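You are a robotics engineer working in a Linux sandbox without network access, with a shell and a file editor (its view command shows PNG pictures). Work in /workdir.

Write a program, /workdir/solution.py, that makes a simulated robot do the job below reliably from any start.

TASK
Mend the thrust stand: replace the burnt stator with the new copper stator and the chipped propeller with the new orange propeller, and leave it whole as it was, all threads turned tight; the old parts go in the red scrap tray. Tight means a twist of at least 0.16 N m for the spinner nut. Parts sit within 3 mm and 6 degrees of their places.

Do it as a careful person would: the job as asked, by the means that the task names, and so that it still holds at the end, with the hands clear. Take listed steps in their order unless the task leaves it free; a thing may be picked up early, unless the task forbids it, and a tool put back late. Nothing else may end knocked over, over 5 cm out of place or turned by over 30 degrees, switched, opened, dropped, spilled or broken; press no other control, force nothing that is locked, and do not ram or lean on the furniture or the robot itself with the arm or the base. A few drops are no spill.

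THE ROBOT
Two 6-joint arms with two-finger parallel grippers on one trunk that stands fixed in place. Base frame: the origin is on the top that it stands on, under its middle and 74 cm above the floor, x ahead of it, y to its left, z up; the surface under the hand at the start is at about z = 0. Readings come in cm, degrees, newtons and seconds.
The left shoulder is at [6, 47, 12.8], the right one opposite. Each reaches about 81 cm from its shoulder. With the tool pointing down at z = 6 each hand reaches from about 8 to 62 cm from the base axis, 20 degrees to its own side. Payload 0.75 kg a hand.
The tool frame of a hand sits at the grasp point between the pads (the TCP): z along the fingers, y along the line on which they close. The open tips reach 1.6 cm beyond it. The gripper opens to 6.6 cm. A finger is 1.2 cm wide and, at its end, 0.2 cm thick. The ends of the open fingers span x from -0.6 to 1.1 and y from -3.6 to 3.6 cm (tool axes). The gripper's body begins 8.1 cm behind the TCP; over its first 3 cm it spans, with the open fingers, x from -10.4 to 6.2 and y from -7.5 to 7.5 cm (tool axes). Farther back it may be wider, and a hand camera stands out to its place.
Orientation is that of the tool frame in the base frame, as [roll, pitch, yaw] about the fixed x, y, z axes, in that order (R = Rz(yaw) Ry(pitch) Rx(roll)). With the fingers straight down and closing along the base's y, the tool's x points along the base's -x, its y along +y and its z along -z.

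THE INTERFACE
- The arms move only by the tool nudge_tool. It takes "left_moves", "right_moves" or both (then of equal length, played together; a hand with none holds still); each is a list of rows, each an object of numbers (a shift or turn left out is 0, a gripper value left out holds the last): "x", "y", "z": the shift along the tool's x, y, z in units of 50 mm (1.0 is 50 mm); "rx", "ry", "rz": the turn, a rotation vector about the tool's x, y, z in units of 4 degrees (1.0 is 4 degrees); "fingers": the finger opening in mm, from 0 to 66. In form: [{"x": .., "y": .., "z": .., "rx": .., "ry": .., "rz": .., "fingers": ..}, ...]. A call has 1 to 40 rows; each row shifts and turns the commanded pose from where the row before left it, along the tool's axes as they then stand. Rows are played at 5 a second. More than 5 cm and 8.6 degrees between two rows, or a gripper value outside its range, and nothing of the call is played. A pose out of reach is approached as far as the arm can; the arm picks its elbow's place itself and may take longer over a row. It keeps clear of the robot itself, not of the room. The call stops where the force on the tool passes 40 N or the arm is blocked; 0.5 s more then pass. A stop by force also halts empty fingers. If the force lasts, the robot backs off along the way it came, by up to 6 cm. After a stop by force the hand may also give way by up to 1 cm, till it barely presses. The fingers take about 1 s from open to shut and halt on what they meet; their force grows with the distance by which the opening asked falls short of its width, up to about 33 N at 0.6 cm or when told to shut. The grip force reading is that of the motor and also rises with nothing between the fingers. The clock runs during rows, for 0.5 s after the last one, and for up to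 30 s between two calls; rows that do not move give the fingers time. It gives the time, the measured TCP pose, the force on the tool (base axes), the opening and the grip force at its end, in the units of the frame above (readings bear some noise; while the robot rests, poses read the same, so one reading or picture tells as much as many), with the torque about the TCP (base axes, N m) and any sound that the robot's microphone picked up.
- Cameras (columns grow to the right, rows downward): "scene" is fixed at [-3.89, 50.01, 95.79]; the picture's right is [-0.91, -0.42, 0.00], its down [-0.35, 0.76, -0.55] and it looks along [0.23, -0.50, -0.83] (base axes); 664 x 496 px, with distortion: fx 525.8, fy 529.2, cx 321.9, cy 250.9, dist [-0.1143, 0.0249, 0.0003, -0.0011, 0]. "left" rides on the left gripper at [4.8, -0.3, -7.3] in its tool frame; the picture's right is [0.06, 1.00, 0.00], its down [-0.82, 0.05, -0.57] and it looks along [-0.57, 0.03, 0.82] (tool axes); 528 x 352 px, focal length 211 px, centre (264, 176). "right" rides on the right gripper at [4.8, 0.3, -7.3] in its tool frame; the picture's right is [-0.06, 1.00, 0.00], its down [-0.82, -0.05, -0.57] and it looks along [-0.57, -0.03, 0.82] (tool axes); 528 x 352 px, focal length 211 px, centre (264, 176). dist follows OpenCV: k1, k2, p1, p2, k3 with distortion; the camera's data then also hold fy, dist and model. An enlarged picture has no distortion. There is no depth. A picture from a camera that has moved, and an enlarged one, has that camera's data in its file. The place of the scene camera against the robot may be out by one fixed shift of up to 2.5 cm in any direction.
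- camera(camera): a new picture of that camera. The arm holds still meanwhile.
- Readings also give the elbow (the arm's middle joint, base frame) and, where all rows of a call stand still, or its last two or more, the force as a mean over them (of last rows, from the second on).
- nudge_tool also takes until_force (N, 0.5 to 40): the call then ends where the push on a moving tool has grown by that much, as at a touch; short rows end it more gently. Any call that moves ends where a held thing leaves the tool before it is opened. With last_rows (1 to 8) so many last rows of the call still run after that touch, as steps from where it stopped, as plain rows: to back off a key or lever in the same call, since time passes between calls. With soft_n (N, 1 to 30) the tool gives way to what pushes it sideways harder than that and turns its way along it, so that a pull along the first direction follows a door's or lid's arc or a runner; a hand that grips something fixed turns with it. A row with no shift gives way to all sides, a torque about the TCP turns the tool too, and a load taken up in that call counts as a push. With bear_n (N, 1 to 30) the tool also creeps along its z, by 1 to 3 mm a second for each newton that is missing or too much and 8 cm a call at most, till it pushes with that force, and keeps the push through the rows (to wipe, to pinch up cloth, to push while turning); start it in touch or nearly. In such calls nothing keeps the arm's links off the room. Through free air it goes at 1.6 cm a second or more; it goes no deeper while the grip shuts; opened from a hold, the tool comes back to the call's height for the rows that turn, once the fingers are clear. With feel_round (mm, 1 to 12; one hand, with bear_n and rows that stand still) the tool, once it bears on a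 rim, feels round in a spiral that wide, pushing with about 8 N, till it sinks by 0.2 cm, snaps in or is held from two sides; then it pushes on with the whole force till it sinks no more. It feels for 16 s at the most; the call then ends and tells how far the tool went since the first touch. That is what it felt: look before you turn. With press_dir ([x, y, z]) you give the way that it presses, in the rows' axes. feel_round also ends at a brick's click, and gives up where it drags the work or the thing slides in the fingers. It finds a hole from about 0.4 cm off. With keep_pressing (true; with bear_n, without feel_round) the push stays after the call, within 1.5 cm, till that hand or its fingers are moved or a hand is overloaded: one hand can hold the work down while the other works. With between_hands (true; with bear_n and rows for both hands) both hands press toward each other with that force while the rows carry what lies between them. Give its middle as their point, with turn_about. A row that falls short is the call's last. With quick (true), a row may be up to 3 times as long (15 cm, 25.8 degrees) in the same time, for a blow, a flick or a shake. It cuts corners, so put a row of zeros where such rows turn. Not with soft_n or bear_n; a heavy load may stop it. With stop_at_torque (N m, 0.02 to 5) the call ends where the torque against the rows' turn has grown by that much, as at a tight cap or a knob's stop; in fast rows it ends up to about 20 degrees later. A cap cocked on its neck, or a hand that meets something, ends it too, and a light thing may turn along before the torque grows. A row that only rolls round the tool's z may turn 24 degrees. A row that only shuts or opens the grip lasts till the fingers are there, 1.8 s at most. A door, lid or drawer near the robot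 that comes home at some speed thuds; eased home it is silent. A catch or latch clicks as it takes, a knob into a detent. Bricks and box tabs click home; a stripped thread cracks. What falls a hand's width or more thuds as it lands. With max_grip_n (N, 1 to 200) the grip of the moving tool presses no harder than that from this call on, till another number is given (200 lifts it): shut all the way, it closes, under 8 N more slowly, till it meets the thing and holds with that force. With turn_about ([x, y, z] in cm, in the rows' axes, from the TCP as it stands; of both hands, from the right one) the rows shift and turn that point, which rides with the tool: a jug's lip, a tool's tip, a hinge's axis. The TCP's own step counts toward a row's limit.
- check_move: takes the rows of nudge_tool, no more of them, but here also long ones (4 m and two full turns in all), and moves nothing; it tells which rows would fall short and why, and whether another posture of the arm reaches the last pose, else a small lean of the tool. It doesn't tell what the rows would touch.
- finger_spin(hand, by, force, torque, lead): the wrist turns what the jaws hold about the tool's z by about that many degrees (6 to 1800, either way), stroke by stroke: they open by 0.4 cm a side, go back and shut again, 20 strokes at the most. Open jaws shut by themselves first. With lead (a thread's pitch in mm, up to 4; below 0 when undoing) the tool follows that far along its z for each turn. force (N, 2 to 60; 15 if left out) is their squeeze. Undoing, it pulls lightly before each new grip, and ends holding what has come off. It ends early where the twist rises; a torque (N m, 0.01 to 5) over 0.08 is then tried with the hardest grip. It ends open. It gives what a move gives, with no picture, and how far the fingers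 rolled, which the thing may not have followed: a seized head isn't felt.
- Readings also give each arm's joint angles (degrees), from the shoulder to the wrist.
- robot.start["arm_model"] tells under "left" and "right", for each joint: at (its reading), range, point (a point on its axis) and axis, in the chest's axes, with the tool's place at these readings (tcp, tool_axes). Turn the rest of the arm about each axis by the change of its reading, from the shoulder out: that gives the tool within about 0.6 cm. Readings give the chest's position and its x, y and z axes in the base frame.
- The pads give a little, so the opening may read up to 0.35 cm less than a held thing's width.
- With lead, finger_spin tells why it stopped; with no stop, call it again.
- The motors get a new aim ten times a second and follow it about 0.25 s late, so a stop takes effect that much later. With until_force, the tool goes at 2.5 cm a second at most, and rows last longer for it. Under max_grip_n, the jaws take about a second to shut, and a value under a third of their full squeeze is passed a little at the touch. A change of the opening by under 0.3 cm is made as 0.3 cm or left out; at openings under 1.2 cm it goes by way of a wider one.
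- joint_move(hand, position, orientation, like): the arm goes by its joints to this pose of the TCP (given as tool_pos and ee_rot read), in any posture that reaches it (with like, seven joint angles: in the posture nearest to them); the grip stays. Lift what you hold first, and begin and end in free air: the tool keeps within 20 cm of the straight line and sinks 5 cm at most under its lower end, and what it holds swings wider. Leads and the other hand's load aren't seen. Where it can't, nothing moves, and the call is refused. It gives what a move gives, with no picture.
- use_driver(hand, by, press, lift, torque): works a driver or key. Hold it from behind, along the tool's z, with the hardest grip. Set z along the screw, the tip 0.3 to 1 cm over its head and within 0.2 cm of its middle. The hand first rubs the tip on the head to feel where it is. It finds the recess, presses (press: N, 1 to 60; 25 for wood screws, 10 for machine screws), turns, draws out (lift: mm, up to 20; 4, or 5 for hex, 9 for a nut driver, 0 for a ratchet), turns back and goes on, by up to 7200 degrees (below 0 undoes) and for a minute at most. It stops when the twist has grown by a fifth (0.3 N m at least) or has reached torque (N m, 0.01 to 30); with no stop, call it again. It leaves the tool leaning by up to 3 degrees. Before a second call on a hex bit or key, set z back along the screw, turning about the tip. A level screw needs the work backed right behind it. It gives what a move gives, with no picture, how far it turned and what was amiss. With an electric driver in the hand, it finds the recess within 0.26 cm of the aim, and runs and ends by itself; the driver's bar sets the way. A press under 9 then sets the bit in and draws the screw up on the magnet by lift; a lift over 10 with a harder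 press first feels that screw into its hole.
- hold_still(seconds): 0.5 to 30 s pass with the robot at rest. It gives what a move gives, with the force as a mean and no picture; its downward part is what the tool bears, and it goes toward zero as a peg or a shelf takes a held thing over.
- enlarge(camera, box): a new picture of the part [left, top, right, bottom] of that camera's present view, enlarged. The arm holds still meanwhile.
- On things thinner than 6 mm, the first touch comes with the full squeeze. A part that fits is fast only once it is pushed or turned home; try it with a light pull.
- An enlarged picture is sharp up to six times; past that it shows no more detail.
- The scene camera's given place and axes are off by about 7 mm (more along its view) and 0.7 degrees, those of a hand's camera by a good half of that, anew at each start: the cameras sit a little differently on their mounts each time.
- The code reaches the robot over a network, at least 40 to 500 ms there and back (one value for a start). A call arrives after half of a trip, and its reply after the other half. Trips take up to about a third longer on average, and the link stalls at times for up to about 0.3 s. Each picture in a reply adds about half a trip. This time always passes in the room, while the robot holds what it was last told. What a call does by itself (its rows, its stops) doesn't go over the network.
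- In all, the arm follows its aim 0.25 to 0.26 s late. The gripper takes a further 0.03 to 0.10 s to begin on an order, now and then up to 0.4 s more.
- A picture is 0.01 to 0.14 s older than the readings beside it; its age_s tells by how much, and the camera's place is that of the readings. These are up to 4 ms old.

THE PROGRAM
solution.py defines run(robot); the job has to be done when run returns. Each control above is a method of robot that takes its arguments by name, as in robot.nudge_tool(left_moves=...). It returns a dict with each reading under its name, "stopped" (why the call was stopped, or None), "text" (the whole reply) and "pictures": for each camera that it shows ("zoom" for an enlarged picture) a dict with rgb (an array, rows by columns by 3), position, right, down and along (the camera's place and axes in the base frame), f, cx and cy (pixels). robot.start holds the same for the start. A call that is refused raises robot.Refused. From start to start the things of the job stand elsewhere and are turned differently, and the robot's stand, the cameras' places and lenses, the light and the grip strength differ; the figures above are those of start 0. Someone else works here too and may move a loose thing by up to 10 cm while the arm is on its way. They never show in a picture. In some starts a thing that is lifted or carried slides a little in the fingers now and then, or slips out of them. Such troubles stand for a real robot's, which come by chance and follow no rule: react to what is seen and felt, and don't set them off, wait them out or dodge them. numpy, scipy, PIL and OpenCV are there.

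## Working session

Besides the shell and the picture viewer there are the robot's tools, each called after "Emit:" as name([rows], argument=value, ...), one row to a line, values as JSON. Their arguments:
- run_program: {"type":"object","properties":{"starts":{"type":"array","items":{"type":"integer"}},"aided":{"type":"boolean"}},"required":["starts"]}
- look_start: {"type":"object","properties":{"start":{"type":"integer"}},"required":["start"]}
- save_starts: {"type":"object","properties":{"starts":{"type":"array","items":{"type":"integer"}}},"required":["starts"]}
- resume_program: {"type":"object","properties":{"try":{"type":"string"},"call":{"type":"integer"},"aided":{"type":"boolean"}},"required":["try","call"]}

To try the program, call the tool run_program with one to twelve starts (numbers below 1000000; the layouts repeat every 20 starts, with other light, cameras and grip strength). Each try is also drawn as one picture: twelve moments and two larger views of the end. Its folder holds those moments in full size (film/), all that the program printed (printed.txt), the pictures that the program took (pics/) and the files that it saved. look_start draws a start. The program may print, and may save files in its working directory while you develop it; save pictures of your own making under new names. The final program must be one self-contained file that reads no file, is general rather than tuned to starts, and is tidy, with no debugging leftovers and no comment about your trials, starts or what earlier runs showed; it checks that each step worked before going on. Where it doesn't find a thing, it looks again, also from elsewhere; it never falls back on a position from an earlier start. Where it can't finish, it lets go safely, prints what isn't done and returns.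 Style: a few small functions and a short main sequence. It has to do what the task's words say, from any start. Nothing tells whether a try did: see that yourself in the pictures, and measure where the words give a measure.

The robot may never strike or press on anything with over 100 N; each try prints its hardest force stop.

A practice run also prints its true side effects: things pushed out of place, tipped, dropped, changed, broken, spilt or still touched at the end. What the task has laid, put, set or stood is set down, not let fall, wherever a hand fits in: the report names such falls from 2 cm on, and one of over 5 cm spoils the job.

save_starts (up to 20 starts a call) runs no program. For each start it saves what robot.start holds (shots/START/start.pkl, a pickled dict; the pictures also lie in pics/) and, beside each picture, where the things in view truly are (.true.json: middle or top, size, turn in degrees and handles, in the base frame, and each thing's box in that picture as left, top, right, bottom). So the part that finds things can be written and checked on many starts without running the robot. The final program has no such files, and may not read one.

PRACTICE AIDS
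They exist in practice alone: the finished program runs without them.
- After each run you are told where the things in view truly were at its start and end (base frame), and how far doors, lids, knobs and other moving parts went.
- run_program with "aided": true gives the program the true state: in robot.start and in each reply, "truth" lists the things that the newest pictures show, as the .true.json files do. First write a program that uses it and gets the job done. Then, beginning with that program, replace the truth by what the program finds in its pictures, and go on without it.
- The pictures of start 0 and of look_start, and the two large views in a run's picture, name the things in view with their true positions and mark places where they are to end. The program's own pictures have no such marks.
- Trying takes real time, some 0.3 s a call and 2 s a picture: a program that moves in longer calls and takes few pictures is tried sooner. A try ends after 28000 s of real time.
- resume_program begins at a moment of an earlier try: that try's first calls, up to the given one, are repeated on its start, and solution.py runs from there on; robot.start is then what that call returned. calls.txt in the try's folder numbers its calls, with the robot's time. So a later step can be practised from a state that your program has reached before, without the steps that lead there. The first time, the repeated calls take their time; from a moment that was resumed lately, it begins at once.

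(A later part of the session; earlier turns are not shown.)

Emit:
run_program(starts=[324,325,326,327,328,329,330,331,332,333,334,335])

```text
start 324: the program ran to its end; ended at 1132 s after 630 calls; force stops 0; side effects: none; picture: runs/054_start324/film.png
truly, at the start (base frame, cm): new copper stator middle [22.1, -26.0, 1.2], turned 6.0 degrees; motor bell middle [10.0, -8.0, 8.5], turned -90.0 degrees; knurled drive hub middle [10.0, -8.0, 10.7], turned -90.0 degrees; new orange propeller middle [-7.6, -16.7, 0.6], turned 159.0 degrees; red prop washer middle [10.0, -8.0, 12.8], turned -90.0 degrees; spinner nut middle [10.0, -8.0, 14.9], turned -90.0 degrees; chipped propeller middle [10.0, -8.0, 11.9], turned -90.0 degrees; red scrap tray top [17.4, 22.2, 0.4], turned -79.0 degrees; thrust stand leaflet middle [40.9, -7.1, 13.3], turned -91.0 degrees; red scrap tray middle [17.4, 22.2, 1.5], turned -79.0 degrees
truly, at the end (base frame, cm): new copper stator middle [10.0, -8.0, 7.8], turned 150.0 degrees; motor bell middle [10.1, -8.0, 8.5], turned -89.0 degrees; knurled drive hub middle [10.0, -8.0, 10.7], turned -91.0 degrees; new orange propeller middle [10.0, -7.9, 11.9], turned -91.0 degrees; red prop washer middle [10.0, -8.0, 12.8], turned -90.0 degrees; spinner nut middle [10.0, -8.0, 14.9], turned 74.0 degrees; burnt stator middle [19.8, 22.3, 1.6], turned 11.0 degrees; chipped propeller middle [14.4, 21.1, 1.0], turned -79.0 degrees; red scrap tray top [17.4, 22.2, 0.4], turned -79.0 degrees; red scrap tray middle [17.4, 22.2, 1.5], turned -79.0 degrees; thrust stand leaflet middle [40.9, -7.1, 13.3], turned -91.0 degrees
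The thrust stand is mended.

start 325: the program ran to its end; ended at 1030 s after 584 calls; force stops 0; side effects: none; picture: runs/054_start325/film.png
truly, at the start (base frame, cm): new copper stator middle [16.3, -36.5, 1.2], turned -48.0 degrees; motor bell middle [30.0, -8.0, 8.5], turned -90.0 degrees; knurled drive hub middle [30.0, -8.0, 10.7], turned -90.0 degrees; new orange propeller middle [29.2, -25.9, 0.6], turned 162.0 degrees; red prop washer middle [30.0, -8.0, 12.8], turned -90.0 degrees; spinner nut middle [30.0, -8.0, 14.9], turned -90.0 degrees; burnt stator middle [30.0, -8.0, 7.8], turned -90.0 degrees; chipped propeller middle [30.0, -8.0, 11.9], turned -90.0 degrees; red scrap tray top [36.0, 22.4, 0.4], turned -90.0 degrees; thrust stand leaflet middle [58.0, -9.7, 13.3], turned -96.0 degrees; red scrap tray middle [36.0, 22.4, 1.5], turned -90.0 degrees
truly, at the end (base frame, cm): new copper stator middle [30.0, -8.0, 7.8], turned 30.0 degrees; motor bell middle [30.0, -8.0, 8.5], turned -89.0 degrees; knurled drive hub middle [30.0, -8.0, 10.7], turned -68.0 degrees; new orange propeller middle [30.0, -8.1, 11.9], turned 91.0 degrees; red prop washer middle [30.0, -7.9, 12.8], turned -78.0 degrees; spinner nut middle [30.0, -8.0, 14.9], turned 67.0 degrees; burnt stator middle [38.3, 22.5, 1.6], turned 1.0 degrees; chipped propeller middle [32.6, 22.4, 1.0], turned -89.0 degrees; red scrap tray top [36.0, 22.4, 0.4], turned -90.0 degrees; red scrap tray middle [36.0, 22.4, 1.5], turned -90.0 degrees; thrust stand leaflet middle [58.0, -9.7, 13.3], turned -96.0 degrees
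Trying again: the new orange propeller has been moved
The thrust stand is mended.

start 326: the program ran to its end; ended at 970 s after 565 calls; force stops 0; side effects: none; picture: runs/054_start326/film.png
truly, at the start (base frame, cm): new copper stator middle [48.3, -30.6, 1.2], turned 60.0 degrees; motor bell middle [30.0, 2.0, 8.5], turned -90.0 degrees; knurled drive hub middle [30.0, 2.0, 10.7], turned -90.0 degrees; new orange propeller middle [41.8, -8.7, 0.6], turned 69.0 degrees; red prop washer middle [30.0, 2.0, 12.8], turned -90.0 degrees; spinner nut middle [30.0, 2.0, 14.9], turned -90.0 degrees; burnt stator middle [30.0, 2.0, 7.8], turned -90.0 degrees; chipped propeller middle [30.0, 2.0, 11.9], turned -90.0 degrees; red scrap tray top [31.5, 33.9, 0.4], turned -110.0 degrees; red scrap tray middle [31.5, 33.9, 1.5], turned -110.0 degrees; thrust stand leaflet middle [62.6, -2.8, 13.3], turned -91.0 degrees
truly, at the end (base frame, cm): new copper stator middle [30.0, 2.0, 7.8], turned 60.0 degrees; motor bell middle [30.0, 2.0, 8.5], turned -90.0 degrees; knurled drive hub middle [29.9, 2.0, 10.7], turned -92.0 degrees; new orange propeller middle [30.0, 2.1, 11.9], turned 89.0 degrees; red prop washer middle [30.1, 2.0, 12.8], turned -90.0 degrees; spinner nut middle [30.0, 2.0, 14.9], turned 149.0 degrees; burnt stator middle [28.7, 34.7, 1.6], turned -24.0 degrees; chipped propeller middle [33.8, 32.8, 1.0], turned -112.0 degrees; red scrap tray top [31.5, 33.9, 0.4], turned -110.0 degrees; red scrap tray middle [31.5, 33.9, 1.5], turned -110.0 degrees
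The thrust stand is mended.

start 327: the program ran to its end; ended at 1002 s after 535 calls; force stops 0; side effects: none; picture: runs/054_start327/film.png
truly, at the start (base frame, cm): new copper stator middle [14.3, -24.5, 1.2], turned 68.0 degrees; motor bell middle [35.0, -8.0, 8.5], turned -90.0 degrees; knurled drive hub middle [35.0, -8.0, 10.7], turned -90.0 degrees; new orange propeller middle [44.9, -20.8, 0.6], turned 80.0 degrees; red prop washer middle [35.0, -8.0, 12.8], turned -90.0 degrees; spinner nut middle [35.0, -8.0, 14.9], turned -90.0 degrees; burnt stator middle [35.0, -8.0, 7.8], turned -90.0 degrees; chipped propeller middle [35.0, -8.0, 11.9], turned -90.0 degrees; red scrap tray top [35.3, 26.2, 0.4], turned -89.0 degrees; red scrap tray middle [35.3, 26.2, 1.5], turned -89.0 degrees
truly, at the end (base frame, cm): new copper stator middle [35.0, -8.0, 7.8], turned 60.0 degrees; motor bell middle [35.0, -8.1, 8.5], turned -90.0 degrees; knurled drive hub middle [35.0, -8.0, 10.7], turned -91.0 degrees; new orange propeller middle [35.0, -8.0, 11.9], turned 90.0 degrees; red prop washer middle [35.0, -8.0, 12.8], turned -90.0 degrees; spinner nut middle [35.0, -8.0, 14.9], turned 28.0 degrees; burnt stator middle [32.5, 26.3, 1.6], turned -2.0 degrees; chipped propeller middle [38.0, 26.1, 1.0], turned -89.0 degrees; red scrap tray top [35.3, 26.2, 0.4], turned -89.0 degrees; red scrap tray middle [35.3, 26.2, 1.5], turned -89.0 degrees
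The thrust stand is mended.

start 328: the program ran to its end; ended at 965 s after 558 calls; force stops 0; side effects: none; picture: runs/054_start328/film.png
truly, at the start (base frame, cm): new copper stator middle [45.2, -15.8, 1.2], turned 98.0 degrees; motor bell middle [35.0, -3.0, 8.5], turned -90.0 degrees; knurled drive hub middle [35.0, -3.0, 10.7], turned -90.0 degrees; new orange propeller middle [24.5, -28.1, 0.6], turned 124.0 degrees; red prop washer middle [35.0, -3.0, 12.8], turned -90.0 degrees; spinner nut middle [35.0, -3.0, 14.9], turned -90.0 degrees; burnt stator middle [35.0, -3.0, 7.8], turned -90.0 degrees; chipped propeller middle [35.0, -3.0, 11.9], turned -90.0 degrees; red scrap tray top [27.5, 25.0, 0.4], turned -70.0 degrees; red scrap tray middle [27.5, 25.0, 1.5], turned -70.0 degrees
truly, at the end (base frame, cm): new copper stator middle [35.0, -3.0, 7.8], turned 90.0 degrees; motor bell middle [35.0, -3.0, 8.5], turned -90.0 degrees; knurled drive hub middle [35.0, -3.0, 10.7], turned -90.0 degrees; new orange propeller middle [35.0, -3.1, 11.9], turned -89.0 degrees; red prop washer middle [35.0, -3.1, 12.8], turned -90.0 degrees; spinner nut middle [35.0, -3.0, 14.9], turned 86.0 degrees; burnt stator middle [29.6, 25.1, 1.6], turned 21.0 degrees; chipped propeller middle [24.4, 23.5, 1.0], turned 111.0 degrees; red scrap tray top [27.5, 25.0, 0.4], turned -70.0 degrees; red scrap tray middle [27.5, 25.0, 1.5], turned -70.0 degrees
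Trying again: the motor bell has been moved
The thrust stand is mended.

start 329: the program ran to its end; ended at 918 s after 534 calls; force stops 0; side effects: none; picture: runs/054_start329/film.png
truly, at the start (base frame, cm): new copper stator middle [29.5, -27.5, 1.2], turned -164.0 degrees; motor bell middle [30.0, -8.0, 8.5], turned -90.0 degrees; knurled drive hub middle [30.0, -8.0, 10.7], turned -90.0 degrees; new orange propeller middle [40.7, -47.4, 0.6], turned -25.0 degrees; red prop washer middle [30.0, -8.0, 12.8], turned -90.0 degrees; spinner nut middle [30.0, -8.0, 14.9], turned -90.0 degrees; burnt stator middle [30.0, -8.0, 7.8], turned -90.0 degrees; chipped propeller middle [30.0, -8.0, 11.9], turned -90.0 degrees; red scrap tray top [33.7, 27.4, 0.4], turned -85.0 degrees; thrust stand leaflet middle [51.4, -16.7, 13.3], turned -102.0 degrees; red scrap tray middle [33.7, 27.4, 1.5], turned -85.0 degrees
truly, at the end (base frame, cm): new copper stator middle [30.1, -8.0, 7.8], turned -149.0 degrees; motor bell middle [30.0, -8.0, 8.5], turned -90.0 degrees; knurled drive hub middle [30.0, -7.9, 10.7], turned -88.0 degrees; new orange propeller middle [30.0, -8.0, 11.9], turned 87.0 degrees; red prop washer middle [30.0, -8.0, 12.8], turned -94.0 degrees; spinner nut middle [30.0, -8.0, 14.9], turned 52.0 degrees; burnt stator middle [35.6, 27.4, 1.6], turned 4.0 degrees; chipped propeller middle [30.3, 27.2, 1.0], turned -85.0 degrees; red scrap tray top [33.7, 27.4, 0.4], turned -85.0 degrees; red scrap tray middle [33.7, 27.4, 1.5], turned -85.0 degrees; thrust stand leaflet middle [51.4, -16.7, 13.3], turned -102.0 degrees
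The thrust stand is mended.

start 330: the program ran to its end; ended at 916 s after 533 calls; force stops 0; side effects: none; picture: runs/054_start330/film.png
truly, at the start (base frame, cm): new copper stator middle [15.7, -11.7, 1.2], turned -22.0 degrees; motor bell middle [30.0, -8.0, 8.5], turned -90.0 degrees; knurled drive hub middle [30.0, -8.0, 10.7], turned -90.0 degrees; new orange propeller middle [40.4, -37.2, 0.6], turned 168.0 degrees; red prop washer middle [30.0, -8.0, 12.8], turned -90.0 degrees; spinner nut middle [30.0, -8.0, 14.9], turned -90.0 degrees; burnt stator middle [30.0, -8.0, 7.8], turned -90.0 degrees; chipped propeller middle [30.0, -8.0, 11.9], turned -90.0 degrees; red scrap tray top [26.4, 26.2, 0.4], turned -91.0 degrees; red scrap tray middle [26.4, 26.2, 1.5], turned -91.0 degrees; thrust stand leaflet middle [63.4, -3.7, 13.3], turned -89.0 degrees
truly, at the end (base frame, cm): new copper stator middle [29.9, -8.0, 7.8], turned -30.0 degrees; motor bell middle [30.1, -8.0, 8.5], turned -90.0 degrees; knurled drive hub middle [30.0, -8.0, 10.7], turned -89.0 degrees; new orange propeller middle [30.0, -8.0, 11.9], turned -91.0 degrees; red prop washer middle [30.0, -8.0, 12.8], turned -90.0 degrees; spinner nut middle [30.0, -8.0, 14.9], turned 146.0 degrees; burnt stator middle [23.8, 26.0, 1.6], turned 0.0 degrees; chipped propeller middle [29.5, 26.2, 1.0], turned -90.0 degrees; red scrap tray middle [26.4, 26.2, 1.5], turned -91.0 degrees
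The thrust stand is mended.

start 331: the program ran to its end; ended at 1136 s after 598 calls; force stops 0; side effects: none; picture: runs/054_start331/film.png
truly, at the start (base frame, cm): new copper stator middle [17.3, -23.6, 1.2], turned 103.0 degrees; motor bell middle [30.0, 2.0, 8.5], turned -90.0 degrees; knurled drive hub middle [30.0, 2.0, 10.7], turned -90.0 degrees; new orange propeller middle [12.3, 3.1, 0.6], turned -74.0 degrees; red prop washer middle [30.0, 2.0, 12.8], turned -90.0 degrees; spinner nut middle [30.0, 2.0, 14.9], turned -90.0 degrees; burnt stator middle [30.0, 2.0, 7.8], turned -90.0 degrees; chipped propeller middle [30.0, 2.0, 11.9], turned -90.0 degrees; red scrap tray top [43.6, 34.5, 0.4], turned -109.0 degrees; red scrap tray middle [43.6, 34.5, 1.5], turned -109.0 degrees; thrust stand leaflet middle [57.7, -5.3, 13.3], turned -91.0 degrees
truly, at the end (base frame, cm): new copper stator middle [30.0, 2.0, 7.8], turned 90.0 degrees; motor bell middle [29.9, 2.0, 8.5], turned -89.0 degrees; knurled drive hub middle [30.0, 2.0, 10.7], turned -3.0 degrees; new orange propeller middle [30.0, 2.0, 11.9], turned 90.0 degrees; red prop washer middle [30.0, 2.0, 12.8], turned -90.0 degrees; spinner nut middle [30.0, 2.0, 14.9], turned -141.0 degrees; burnt stator middle [45.7, 33.6, 1.6], turned -19.0 degrees; chipped propeller middle [40.6, 35.4, 1.0], turned -108.0 degrees; red scrap tray top [43.6, 34.5, 0.4], turned -109.0 degrees; red scrap tray middle [43.6, 34.5, 1.5], turned -109.0 degrees
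Trying again: the knurled drive hub has been moved
The thrust stand is mended.

start 332: the program ran to its end; ended at 1121 s after 607 calls; force stops 0; side effects: none; picture: runs/054_start332/film.png
truly, at the start (base frame, cm): new copper stator middle [49.0, -5.1, 1.2], turned 56.0 degrees; motor bell middle [35.0, 2.0, 8.5], turned -90.0 degrees; knurled drive hub middle [35.0, 2.0, 10.7], turned -90.0 degrees; new orange propeller middle [23.6, -17.2, 0.6], turned -65.0 degrees; red prop washer middle [35.0, 2.0, 12.8], turned -90.0 degrees; spinner nut middle [35.0, 2.0, 14.9], turned -90.0 degrees; burnt stator middle [35.0, 2.0, 7.8], turned -90.0 degrees; chipped propeller middle [35.0, 2.0, 11.9], turned -90.0 degrees; red scrap tray top [38.8, 32.3, 0.4], turned -71.0 degrees; red scrap tray middle [38.8, 32.3, 1.5], turned -71.0 degrees
truly, at the end (base frame, cm): new copper stator middle [35.0, 2.0, 7.8], turned 60.0 degrees; motor bell middle [35.0, 1.9, 8.5], turned -91.0 degrees; knurled drive hub middle [35.0, 2.0, 10.7], turned -90.0 degrees; new orange propeller middle [35.0, 2.0, 11.9], turned 88.0 degrees; red prop washer middle [34.9, 2.0, 12.8], turned -121.0 degrees; spinner nut middle [35.0, 2.0, 14.9], turned 71.0 degrees; burnt stator middle [41.0, 32.9, 1.6], turned 21.0 degrees; chipped propeller middle [35.6, 31.0, 1.0], turned -70.0 degrees; red scrap tray top [38.8, 32.3, 0.4], turned -71.0 degrees; red scrap tray middle [38.8, 32.3, 1.5], turned -71.0 degrees
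Trying again: the motor bell has slipped from the fingers
The thrust stand is mended.

start 333: the program ran to its end; ended at 1097 s after 613 calls; force stops 0; side effects: none; picture: runs/054_start333/film.png
truly, at the start (base frame, cm): new copper stator middle [37.6, -31.9, 1.2], turned -149.0 degrees; motor bell middle [35.0, 2.0, 8.5], turned -90.0 degrees; knurled drive hub middle [35.0, 2.0, 10.7], turned -90.0 degrees; new orange propeller middle [10.2, -11.6, 0.6], turned -24.0 degrees; red prop washer middle [35.0, 2.0, 12.8], turned -90.0 degrees; spinner nut middle [35.0, 2.0, 14.9], turned -90.0 degrees; burnt stator middle [35.0, 2.0, 7.8], turned -90.0 degrees; chipped propeller middle [35.0, 2.0, 11.9], turned -90.0 degrees; red scrap tray top [33.3, 33.0, 0.4], turned -79.0 degrees; red scrap tray middle [33.3, 33.0, 1.5], turned -79.0 degrees
truly, at the end (base frame, cm): new copper stator middle [35.0, 2.0, 7.8], turned -90.0 degrees; motor bell middle [35.0, 2.0, 8.5], turned -90.0 degrees; knurled drive hub middle [35.0, 2.1, 10.7], turned -94.0 degrees; new orange propeller middle [35.0, 2.0, 11.9], turned -91.0 degrees; red prop washer middle [35.0, 2.0, 12.8], turned -90.0 degrees; spinner nut middle [35.0, 2.0, 14.9], turned 125.0 degrees; burnt stator middle [35.3, 33.4, 1.6], turned 12.0 degrees; chipped propeller middle [29.9, 32.3, 1.0], turned -78.0 degrees; red scrap tray top [33.3, 33.0, 0.4], turned -79.0 degrees; red scrap tray middle [33.3, 33.0, 1.5], turned -79.0 degrees
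The thrust stand is mended.

start 334: the program ran to its end; ended at 966 s after 548 calls; force stops 0; side effects: none; picture: runs/054_start334/film.png
truly, at the start (base frame, cm): new copper stator middle [25.3, -18.8, 1.2], turned 27.0 degrees; motor bell middle [30.0, -3.0, 8.5], turned -90.0 degrees; knurled drive hub middle [30.0, -3.0, 10.7], turned -90.0 degrees; new orange propeller middle [20.1, -41.0, 0.6], turned 73.0 degrees; red prop washer middle [30.0, -3.0, 12.8], turned -90.0 degrees; spinner nut middle [30.0, -3.0, 14.9], turned -90.0 degrees; burnt stator middle [30.0, -3.0, 7.8], turned -90.0 degrees; chipped propeller middle [30.0, -3.0, 11.9], turned -90.0 degrees; red scrap tray top [38.1, 28.8, 0.4], turned -86.0 degrees; red scrap tray middle [38.1, 28.8, 1.5], turned -86.0 degrees; thrust stand leaflet middle [59.0, -14.7, 13.3], turned -79.0 degrees
truly, at the end (base frame, cm): new copper stator middle [30.0, -3.0, 7.8], turned 30.0 degrees; motor bell middle [30.0, -3.0, 8.5], turned -91.0 degrees; knurled drive hub middle [30.0, -3.0, 10.7], turned -72.0 degrees; new orange propeller middle [30.1, -3.0, 11.9], turned -91.0 degrees; red prop washer middle [30.0, -3.0, 12.8], turned -67.0 degrees; spinner nut middle [30.0, -3.0, 14.9], turned 10.0 degrees; burnt stator middle [40.4, 28.8, 1.6], turned 4.0 degrees; chipped propeller middle [35.1, 28.7, 1.0], turned -86.0 degrees; red scrap tray top [38.1, 28.8, 0.4], turned -86.0 degrees; red scrap tray middle [38.1, 28.8, 1.5], turned -86.0 degrees; thrust stand leaflet middle [59.0, -14.7, 13.3], turned -79.0 degrees
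The thrust stand is mended.

start 335: the program ran to its end; ended at 1151 s after 562 calls; force stops 0; side effects: none; picture: runs/054_start335/film.png
truly, at the start (base frame, cm): new copper stator middle [18.5, -13.0, 1.2], turned 28.0 degrees; motor bell middle [30.0, -8.0, 8.5], turned -90.0 degrees; knurled drive hub middle [30.0, -8.0, 10.7], turned -90.0 degrees; new orange propeller middle [29.8, -41.6, 0.6], turned -5.0 degrees; red prop washer middle [30.0, -8.0, 12.8], turned -90.0 degrees; spinner nut middle [30.0, -8.0, 14.9], turned -90.0 degrees; burnt stator middle [30.0, -8.0, 7.8], turned -90.0 degrees; chipped propeller middle [30.0, -8.0, 11.9], turned -90.0 degrees; red scrap tray top [35.4, 20.8, 0.4], turned -68.0 degrees; red scrap tray middle [35.4, 20.8, 1.5], turned -68.0 degrees; thrust stand leaflet middle [62.6, -4.4, 13.3], turned -94.0 degrees
truly, at the end (base frame, cm): new copper stator middle [30.0, -8.1, 7.8], turned 30.0 degrees; motor bell middle [30.0, -7.9, 8.5], turned -89.0 degrees; knurled drive hub middle [30.0, -8.0, 10.7], turned -90.0 degrees; new orange propeller middle [30.1, -8.0, 11.9], turned 89.0 degrees; red prop washer middle [30.0, -7.9, 12.8], turned -90.0 degrees; spinner nut middle [30.0, -8.0, 14.9], turned 99.0 degrees; burnt stator middle [37.4, 21.6, 1.6], turned 22.0 degrees; chipped propeller middle [32.4, 19.3, 1.0], turned 113.0 degrees; red scrap tray middle [35.4, 20.8, 1.5], turned -68.0 degrees
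The thrust stand is mended.
```

View /workdir/runs/054_start332/film.png

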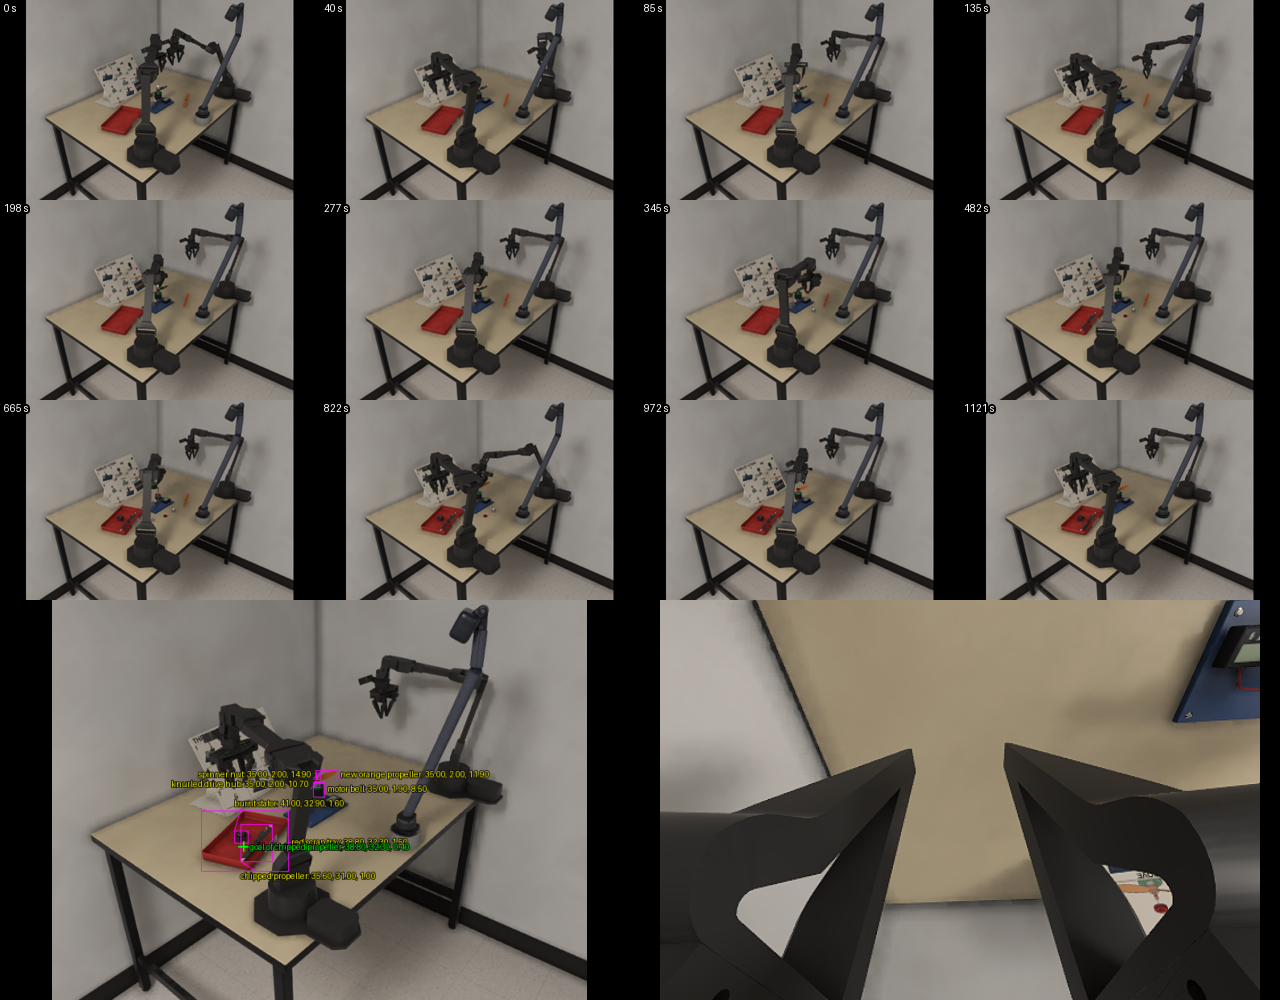

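```bash
cd /workdir; ls runs/054_start332; tail -14 runs/054_start332/calls.txt | cut -c1-300
```

```text
calls.txt
film
film.png
pics
printed.txt
solution.py
594 1094.6 s nudge_tool
595 1101.6 s nudge_tool
596 1102.9 s nudge_tool
597 1104.9 s nudge_tool
598 1105.0 s enlarge
599 1106.4 s nudge_tool
600 1107.5 s nudge_tool
601 1108.7 s nudge_tool
602 1110.0 s nudge_tool
603 1111.3 s nudge_tool
604 1112.6 s nudge_tool
605 1114.3 s nudge_tool
606 1115.4 s nudge_tool
607 1121.4 s nudge_tool
```

```bash
cd /workdir; md5sum solution.py dev/final_v12.py
```

```text
5ee70d781ccd02b2365f20c48669cf3e  solution.py
5ee70d781ccd02b2365f20c48669cf3e  dev/final_v12.py
```

Emit:
run_program(starts=[336,337,338,339,340,341,342,343,344,345,346,347])

```text
start 336: the program ran to its end; ended at 887 s after 514 calls; force stops 0; side effects: none; picture: runs/055_start336/film.png
truly, at the start (base frame, cm): new copper stator middle [14.2, -27.2, 1.2], turned 12.0 degrees; motor bell middle [30.0, -3.0, 8.5], turned -90.0 degrees; knurled drive hub middle [30.0, -3.0, 10.7], turned -90.0 degrees; new orange propeller middle [33.0, -26.1, 0.6], turned 3.0 degrees; red prop washer middle [30.0, -3.0, 12.8], turned -90.0 degrees; spinner nut middle [30.0, -3.0, 14.9], turned -90.0 degrees; burnt stator middle [30.0, -3.0, 7.8], turned -90.0 degrees; chipped propeller middle [30.0, -3.0, 11.9], turned -90.0 degrees; red scrap tray top [33.7, 26.5, 0.4], turned -115.0 degrees; red scrap tray middle [33.7, 26.5, 1.5], turned -115.0 degrees; thrust stand leaflet middle [64.3, -8.0, 13.3], turned -91.0 degrees
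truly, at the end (base frame, cm): new copper stator middle [30.0, -3.0, 7.8], turned 0.0 degrees; motor bell middle [30.1, -3.0, 8.5], turned -89.0 degrees; knurled drive hub middle [30.1, -3.0, 10.7], turned -90.0 degrees; new orange propeller middle [30.0, -3.0, 11.9], turned 89.0 degrees; red prop washer middle [30.0, -3.1, 12.8], turned -90.0 degrees; spinner nut middle [30.0, -3.0, 14.9], turned -31.0 degrees; burnt stator middle [31.5, 27.5, 1.6], turned -25.0 degrees; chipped propeller middle [36.5, 25.2, 1.0], turned -115.0 degrees; red scrap tray top [33.7, 26.5, 0.4], turned -115.0 degrees; red scrap tray middle [33.7, 26.5, 1.5], turned -115.0 degrees
The thrust stand is mended.

start 337: the program ran to its end; ended at 943 s after 554 calls; force stops 0; side effects: none; picture: runs/055_start337/film.png
truly, at the start (base frame, cm): new copper stator middle [51.2, -25.8, 1.2], turned 79.0 degrees; motor bell middle [35.0, -3.0, 8.5], turned -90.0 degrees; knurled drive hub middle [35.0, -3.0, 10.7], turned -90.0 degrees; new orange propeller middle [31.5, -18.2, 0.6], turned 157.0 degrees; red prop washer middle [35.0, -3.0, 12.8], turned -90.0 degrees; spinner nut middle [35.0, -3.0, 14.9], turned -90.0 degrees; burnt stator middle [35.0, -3.0, 7.8], turned -90.0 degrees; chipped propeller middle [35.0, -3.0, 11.9], turned -90.0 degrees; red scrap tray top [34.9, 30.6, 0.4], turned -120.0 degrees; red scrap tray middle [34.9, 30.6, 1.5], turned -120.0 degrees; thrust stand leaflet middle [63.2, 2.9, 13.3], turned -94.0 degrees
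truly, at the end (base frame, cm): new copper stator middle [35.0, -3.0, 7.8], turned 90.0 degrees; motor bell middle [35.1, -3.0, 8.5], turned -91.0 degrees; knurled drive hub middle [35.0, -2.9, 10.7], turned -91.0 degrees; new orange propeller middle [35.0, -3.0, 11.9], turned -91.0 degrees; red prop washer middle [35.0, -3.0, 12.8], turned -90.0 degrees; spinner nut middle [35.0, -3.0, 14.9], turned 51.0 degrees; burnt stator middle [32.5, 31.8, 1.6], turned -30.0 degrees; chipped propeller middle [37.1, 28.9, 1.0], turned -120.0 degrees; red scrap tray top [34.9, 30.6, 0.4], turned -120.0 degrees; red scrap tray middle [34.9, 30.6, 1.5], turned -120.0 degrees
The thrust stand is mended.

start 338: the program ran to its end; ended at 1040 s after 555 calls; force stops 0; side effects: none; picture: runs/055_start338/film.png
truly, at the start (base frame, cm): new copper stator middle [9.8, -28.3, 1.2], turned 59.0 degrees; motor bell middle [30.0, -8.0, 8.5], turned -90.0 degrees; knurled drive hub middle [30.0, -8.0, 10.7], turned -90.0 degrees; new orange propeller middle [38.0, -24.4, 0.6], turned -133.0 degrees; red prop washer middle [30.0, -8.0, 12.8], turned -90.0 degrees; spinner nut middle [30.0, -8.0, 14.9], turned -90.0 degrees; burnt stator middle [30.0, -8.0, 7.8], turned -90.0 degrees; chipped propeller middle [30.0, -8.0, 11.9], turned -90.0 degrees; red scrap tray top [31.2, 28.0, 0.4], turned -79.0 degrees; red scrap tray middle [31.2, 28.0, 1.5], turned -79.0 degrees
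truly, at the end (base frame, cm): new copper stator middle [29.9, -8.0, 7.8], turned 60.0 degrees; motor bell middle [30.0, -7.9, 8.5], turned -90.0 degrees; knurled drive hub middle [30.0, -8.0, 10.7], turned -91.0 degrees; new orange propeller middle [30.0, -8.0, 11.9], turned -90.0 degrees; red prop washer middle [30.0, -8.0, 12.8], turned -72.0 degrees; spinner nut middle [30.0, -8.0, 14.9], turned 19.0 degrees; burnt stator middle [33.3, 28.4, 1.6], turned 11.0 degrees; chipped propeller middle [27.9, 27.3, 1.0], turned -83.0 degrees; red scrap tray top [31.2, 28.0, 0.4], turned -79.0 degrees; red scrap tray middle [31.2, 28.0, 1.5], turned -79.0 degrees; thrust stand leaflet middle [64.1, -15.1, 13.3], turned -97.0 degrees
Trying again: the new copper stator has been moved
The thrust stand is mended.

start 339: the program ran to its end; ended at 1128 s after 618 calls; force stops 0; side effects: none; picture: runs/055_start339/film.png
truly, at the start (base frame, cm): new copper stator middle [26.2, -23.3, 1.2], turned -33.0 degrees; motor bell middle [35.0, -3.0, 8.5], turned -90.0 degrees; knurled drive hub middle [35.0, -3.0, 10.7], turned -90.0 degrees; new orange propeller middle [23.8, -33.8, 0.6], turned -156.0 degrees; red prop washer middle [35.0, -3.0, 12.8], turned -90.0 degrees; spinner nut middle [35.0, -3.0, 14.9], turned -90.0 degrees; burnt stator middle [35.0, -3.0, 7.8], turned -90.0 degrees; chipped propeller middle [35.0, -3.0, 11.9], turned -90.0 degrees; red scrap tray top [33.5, 24.9, 0.4], turned -80.0 degrees; red scrap tray middle [33.5, 24.9, 1.5], turned -80.0 degrees; thrust stand leaflet middle [65.7, -0.4, 13.3], turned -88.0 degrees
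truly, at the end (base frame, cm): new copper stator middle [35.1, -3.0, 7.8], turned -30.0 degrees; motor bell middle [35.0, -2.9, 8.5], turned -90.0 degrees; knurled drive hub middle [34.9, -3.0, 10.7], turned -90.0 degrees; new orange propeller middle [35.0, -3.1, 11.9], turned 90.0 degrees; red prop washer middle [35.0, -3.0, 12.8], turned -67.0 degrees; spinner nut middle [35.0, -3.0, 14.9], turned -45.0 degrees; burnt stator middle [35.7, 25.4, 1.6], turned 10.0 degrees; chipped propeller middle [30.4, 24.4, 1.0], turned -79.0 degrees; red scrap tray top [33.5, 24.9, 0.4], turned -80.0 degrees; red scrap tray middle [33.5, 24.9, 1.5], turned -80.0 degrees
The thrust stand is mended.

start 340: the program ran to its end; ended at 940 s after 570 calls; force stops 0; side effects: none; picture: runs/055_start340/film.png
truly, at the start (base frame, cm): new copper stator middle [15.0, -18.6, 1.2], turned 33.0 degrees; motor bell middle [30.0, -8.0, 8.5], turned -90.0 degrees; knurled drive hub middle [30.0, -8.0, 10.7], turned -90.0 degrees; new orange propeller middle [32.9, -29.7, 0.6], turned -126.0 degrees; red prop washer middle [30.0, -8.0, 12.8], turned -90.0 degrees; spinner nut middle [30.0, -8.0, 14.9], turned -90.0 degrees; burnt stator middle [30.0, -8.0, 7.8], turned -90.0 degrees; chipped propeller middle [30.0, -8.0, 11.9], turned -90.0 degrees; red scrap tray top [38.4, 26.3, 0.4], turned -89.0 degrees; red scrap tray middle [38.4, 26.3, 1.5], turned -89.0 degrees; thrust stand leaflet middle [60.5, -1.8, 13.3], turned -87.0 degrees
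truly, at the end (base frame, cm): new copper stator middle [30.0, -8.1, 7.8], turned 29.0 degrees; motor bell middle [30.0, -8.0, 8.5], turned -91.0 degrees; knurled drive hub middle [30.0, -7.9, 10.7], turned -83.0 degrees; new orange propeller middle [30.0, -8.0, 11.9], turned -91.0 degrees; red prop washer middle [30.0, -8.0, 12.8], turned -91.0 degrees; spinner nut middle [30.0, -8.0, 14.9], turned 144.0 degrees; burnt stator middle [40.8, 26.9, 1.6], turned 0.0 degrees; chipped propeller middle [35.3, 27.0, 1.0], turned -89.0 degrees; red scrap tray top [38.4, 26.3, 0.4], turned -89.0 degrees; red scrap tray middle [38.4, 26.3, 1.5], turned -89.0 degrees
The thrust stand is mended.

start 341: the program ran to its end; ended at 1121 s after 589 calls; force stops 0; side effects: none; picture: runs/055_start341/film.png
truly, at the start (base frame, cm): new copper stator middle [41.4, -34.5, 1.2], turned -23.0 degrees; motor bell middle [35.0, -3.0, 8.5], turned -90.0 degrees; knurled drive hub middle [35.0, -3.0, 10.7], turned -90.0 degrees; new orange propeller middle [16.7, -20.3, 0.6], turned -155.0 degrees; red prop washer middle [35.0, -3.0, 12.8], turned -90.0 degrees; spinner nut middle [35.0, -3.0, 14.9], turned -90.0 degrees; burnt stator middle [35.0, -3.0, 7.8], turned -90.0 degrees; chipped propeller middle [35.0, -3.0, 11.9], turned -90.0 degrees; red scrap tray top [30.3, 27.8, 0.4], turned -89.0 degrees; red scrap tray middle [30.3, 27.8, 1.5], turned -89.0 degrees; thrust stand leaflet middle [67.7, -14.5, 13.3], turned -85.0 degrees
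truly, at the end (base frame, cm): new copper stator middle [34.9, -3.0, 7.8], turned -30.0 degrees; motor bell middle [35.0, -3.1, 8.5], turned -90.0 degrees; knurled drive hub middle [35.1, -3.0, 10.7], turned -84.0 degrees; new orange propeller middle [35.0, -3.0, 11.9], turned 89.0 degrees; red prop washer middle [35.0, -3.0, 12.8], turned -91.0 degrees; spinner nut middle [35.0, -3.0, 14.9], turned -53.0 degrees; burnt stator middle [27.5, 27.7, 1.6], turned 0.0 degrees; chipped propeller middle [33.1, 27.4, 1.0], turned -88.0 degrees; red scrap tray top [30.3, 27.8, 0.4], turned -89.0 degrees; red scrap tray middle [30.3, 27.8, 1.5], turned -89.0 degrees
The thrust stand is mended.

start 342: the program ran to its end; ended at 967 s after 568 calls; force stops 0; side effects: none; picture: runs/055_start342/film.png
truly, at the start (base frame, cm): new copper stator middle [24.6, -16.5, 1.2], turned -163.0 degrees; motor bell middle [25.0, 2.0, 8.5], turned -90.0 degrees; knurled drive hub middle [25.0, 2.0, 10.7], turned -90.0 degrees; new orange propeller middle [27.2, -30.2, 0.6], turned 174.0 degrees; red prop washer middle [25.0, 2.0, 12.8], turned -90.0 degrees; spinner nut middle [25.0, 2.0, 14.9], turned -90.0 degrees; burnt stator middle [25.0, 2.0, 7.8], turned -90.0 degrees; chipped propeller middle [25.0, 2.0, 11.9], turned -90.0 degrees; red scrap tray top [30.5, 29.5, 0.4], turned -91.0 degrees; red scrap tray middle [30.5, 29.5, 1.5], turned -91.0 degrees; thrust stand leaflet middle [54.7, -8.5, 13.3], turned -88.0 degrees
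truly, at the end (base frame, cm): new copper stator middle [25.1, 2.0, 7.8], turned -150.0 degrees; motor bell middle [25.0, 1.9, 8.5], turned -91.0 degrees; knurled drive hub middle [25.0, 2.0, 10.7], turned -96.0 degrees; new orange propeller middle [25.0, 2.0, 11.9], turned -91.0 degrees; red prop washer middle [25.0, 2.1, 12.8], turned -90.0 degrees; spinner nut middle [25.0, 2.0, 14.9], turned -158.0 degrees; burnt stator middle [33.0, 28.9, 1.6], turned 0.0 degrees; chipped propeller middle [27.5, 28.8, 1.0], turned -90.0 degrees; red scrap tray top [30.5, 29.5, 0.4], turned -91.0 degrees; red scrap tray middle [30.5, 29.5, 1.5], turned -91.0 degrees; thrust stand leaflet middle [54.7, -8.5, 13.3], turned -88.0 degrees
Trying again: the knurled drive hub has been moved
The thrust stand is mended.

start 343: the program ran to its end; ended at 1112 s after 556 calls; force stops 0; side effects: none; picture: runs/055_start343/film.png
truly, at the start (base frame, cm): new copper stator middle [25.1, -29.7, 1.2], turned 38.0 degrees; motor bell middle [30.0, 2.0, 8.5], turned -90.0 degrees; knurled drive hub middle [30.0, 2.0, 10.7], turned -90.0 degrees; new orange propeller middle [31.2, -11.7, 0.6], turned -170.0 degrees; red prop washer middle [30.0, 2.0, 12.8], turned -90.0 degrees; spinner nut middle [30.0, 2.0, 14.9], turned -90.0 degrees; burnt stator middle [30.0, 2.0, 7.8], turned -90.0 degrees; chipped propeller middle [30.0, 2.0, 11.9], turned -90.0 degrees; red scrap tray top [45.2, 29.6, 0.4], turned -110.0 degrees; thrust stand leaflet middle [58.0, -13.1, 13.3], turned -84.0 degrees; red scrap tray middle [45.2, 29.6, 1.5], turned -110.0 degrees
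truly, at the end (base frame, cm): new copper stator middle [30.0, 2.0, 7.8], turned 30.0 degrees; motor bell middle [30.0, 2.0, 8.5], turned -91.0 degrees; knurled drive hub middle [30.0, 2.1, 10.7], turned -90.0 degrees; new orange propeller middle [30.0, 2.1, 11.9], turned -91.0 degrees; red prop washer middle [30.0, 2.1, 12.8], turned -90.0 degrees; spinner nut middle [30.0, 2.0, 14.9], turned 159.0 degrees; burnt stator middle [47.3, 28.6, 1.6], turned -20.0 degrees; chipped propeller middle [42.2, 30.6, 1.0], turned -110.0 degrees; red scrap tray top [45.2, 29.6, 0.4], turned -110.0 degrees; red scrap tray middle [45.2, 29.6, 1.5], turned -110.0 degrees; thrust stand leaflet middle [58.0, -13.1, 13.3], turned -84.0 degrees
The thrust stand is mended.

start 344: the program ran to its end; ended at 1331 s after 662 calls; force stops 0; side effects: none; picture: runs/055_start344/film.png
truly, at the start (base frame, cm): new copper stator middle [22.1, -26.0, 1.2], turned 6.0 degrees; motor bell middle [10.0, -8.0, 8.5], turned -90.0 degrees; knurled drive hub middle [10.0, -8.0, 10.7], turned -90.0 degrees; new orange propeller middle [-7.6, -16.7, 0.6], turned 159.0 degrees; red prop washer middle [10.0, -8.0, 12.8], turned -90.0 degrees; spinner nut middle [10.0, -8.0, 14.9], turned -90.0 degrees; chipped propeller middle [10.0, -8.0, 11.9], turned -90.0 degrees; red scrap tray top [17.4, 22.2, 0.4], turned -79.0 degrees; thrust stand leaflet middle [40.9, -7.1, 13.3], turned -91.0 degrees; red scrap tray middle [17.4, 22.2, 1.5], turned -79.0 degrees
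truly, at the end (base frame, cm): new copper stator middle [10.0, -8.0, 7.8], turned 150.0 degrees; motor bell middle [10.0, -8.0, 8.5], turned -90.0 degrees; knurled drive hub middle [10.0, -8.0, 10.7], turned -92.0 degrees; new orange propeller middle [10.0, -7.9, 11.9], turned -90.0 degrees; red prop washer middle [10.0, -8.0, 12.8], turned -90.0 degrees; spinner nut middle [10.0, -8.0, 14.9], turned 69.0 degrees; burnt stator middle [20.0, 22.3, 1.6], turned 12.0 degrees; chipped propeller middle [14.5, 21.3, 1.0], turned -79.0 degrees; red scrap tray top [17.4, 22.2, 0.4], turned -79.0 degrees; red scrap tray middle [17.4, 22.2, 1.5], turned -79.0 degrees; thrust stand leaflet middle [40.9, -7.1, 13.3], turned -91.0 degrees
The thrust stand is mended.

start 345: the program ran to its end; ended at 959 s after 569 calls; force stops 0; side effects: none; picture: runs/055_start345/film.png
truly, at the start (base frame, cm): new copper stator middle [16.3, -36.5, 1.2], turned -48.0 degrees; motor bell middle [30.0, -8.0, 8.5], turned -90.0 degrees; knurled drive hub middle [30.0, -8.0, 10.7], turned -90.0 degrees; new orange propeller middle [29.2, -25.9, 0.6], turned 162.0 degrees; red prop washer middle [30.0, -8.0, 12.8], turned -90.0 degrees; spinner nut middle [30.0, -8.0, 14.9], turned -90.0 degrees; burnt stator middle [30.0, -8.0, 7.8], turned -90.0 degrees; chipped propeller middle [30.0, -8.0, 11.9], turned -90.0 degrees; red scrap tray top [36.0, 22.4, 0.4], turned -90.0 degrees; thrust stand leaflet middle [58.0, -9.7, 13.3], turned -96.0 degrees; red scrap tray middle [36.0, 22.4, 1.5], turned -90.0 degrees
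truly, at the end (base frame, cm): new copper stator middle [30.0, -8.0, 7.8], turned 30.0 degrees; motor bell middle [30.0, -8.0, 8.5], turned -89.0 degrees; knurled drive hub middle [30.0, -8.1, 10.7], turned -107.0 degrees; new orange propeller middle [30.0, -8.1, 11.9], turned -91.0 degrees; red prop washer middle [30.0, -8.0, 12.8], turned -90.0 degrees; spinner nut middle [30.0, -8.0, 14.9], turned 47.0 degrees; burnt stator middle [38.2, 21.9, 1.6], turned 0.0 degrees; chipped propeller middle [32.6, 22.0, 1.0], turned -90.0 degrees; red scrap tray middle [36.0, 22.4, 1.5], turned -90.0 degrees; thrust stand leaflet middle [58.0, -9.7, 13.3], turned -96.0 degrees
Trying again: the knurled drive hub has been moved
The thrust stand is mended.

start 346: the program ran to its end; ended at 963 s after 584 calls; force stops 0; side effects: none; picture: runs/055_start346/film.png
truly, at the start (base frame, cm): new copper stator middle [48.3, -30.6, 1.2], turned 60.0 degrees; motor bell middle [30.0, 2.0, 8.5], turned -90.0 degrees; knurled drive hub middle [30.0, 2.0, 10.7], turned -90.0 degrees; new orange propeller middle [41.8, -8.7, 0.6], turned 69.0 degrees; red prop washer middle [30.0, 2.0, 12.8], turned -90.0 degrees; spinner nut middle [30.0, 2.0, 14.9], turned -90.0 degrees; burnt stator middle [30.0, 2.0, 7.8], turned -90.0 degrees; chipped propeller middle [30.0, 2.0, 11.9], turned -90.0 degrees; red scrap tray top [31.5, 33.9, 0.4], turned -110.0 degrees; red scrap tray middle [31.5, 33.9, 1.5], turned -110.0 degrees; thrust stand leaflet middle [62.6, -2.8, 13.3], turned -91.0 degrees
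truly, at the end (base frame, cm): new copper stator middle [30.0, 2.0, 7.8], turned 90.0 degrees; motor bell middle [30.0, 2.1, 8.5], turned -89.0 degrees; knurled drive hub middle [30.0, 2.0, 10.7], turned -111.0 degrees; new orange propeller middle [29.9, 2.0, 11.9], turned 89.0 degrees; red prop washer middle [30.0, 2.1, 12.8], turned -90.0 degrees; spinner nut middle [30.0, 2.0, 14.9], turned -111.0 degrees; burnt stator middle [29.4, 36.6, 1.6], turned 75.0 degrees; chipped propeller middle [33.5, 32.9, 1.0], turned -112.0 degrees; red scrap tray top [31.6, 34.9, 0.4], turned -109.0 degrees; red scrap tray middle [31.6, 34.9, 1.5], turned -109.0 degrees
Trying again: the burnt stator has slipped from the fingers
The thrust stand is mended.

start 347: the program ran to its end; ended at 1004 s after 597 calls; force stops 0; side effects: none; picture: runs/055_start347/film.png
truly, at the start (base frame, cm): new copper stator middle [14.3, -24.5, 1.2], turned 68.0 degrees; motor bell middle [35.0, -8.0, 8.5], turned -90.0 degrees; knurled drive hub middle [35.0, -8.0, 10.7], turned -90.0 degrees; new orange propeller middle [44.9, -20.8, 0.6], turned 80.0 degrees; red prop washer middle [35.0, -8.0, 12.8], turned -90.0 degrees; spinner nut middle [35.0, -8.0, 14.9], turned -90.0 degrees; burnt stator middle [35.0, -8.0, 7.8], turned -90.0 degrees; chipped propeller middle [35.0, -8.0, 11.9], turned -90.0 degrees; red scrap tray top [35.3, 26.2, 0.4], turned -89.0 degrees; red scrap tray middle [35.3, 26.2, 1.5], turned -89.0 degrees
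truly, at the end (base frame, cm): new copper stator middle [35.0, -8.0, 7.8], turned 60.0 degrees; motor bell middle [35.0, -7.9, 8.5], turned -89.0 degrees; knurled drive hub middle [35.0, -8.0, 10.7], turned -89.0 degrees; new orange propeller middle [35.0, -8.0, 11.9], turned 89.0 degrees; red prop washer middle [35.1, -8.0, 12.8], turned -90.0 degrees; spinner nut middle [35.0, -8.0, 14.9], turned -62.0 degrees; burnt stator middle [32.8, 26.3, 1.6], turned -1.0 degrees; chipped propeller middle [38.1, 26.1, 1.0], turned -91.0 degrees; red scrap tray top [35.3, 26.2, 0.4], turned -89.0 degrees; red scrap tray middle [35.3, 26.2, 1.5], turned -89.0 degrees
The thrust stand is mended.
```

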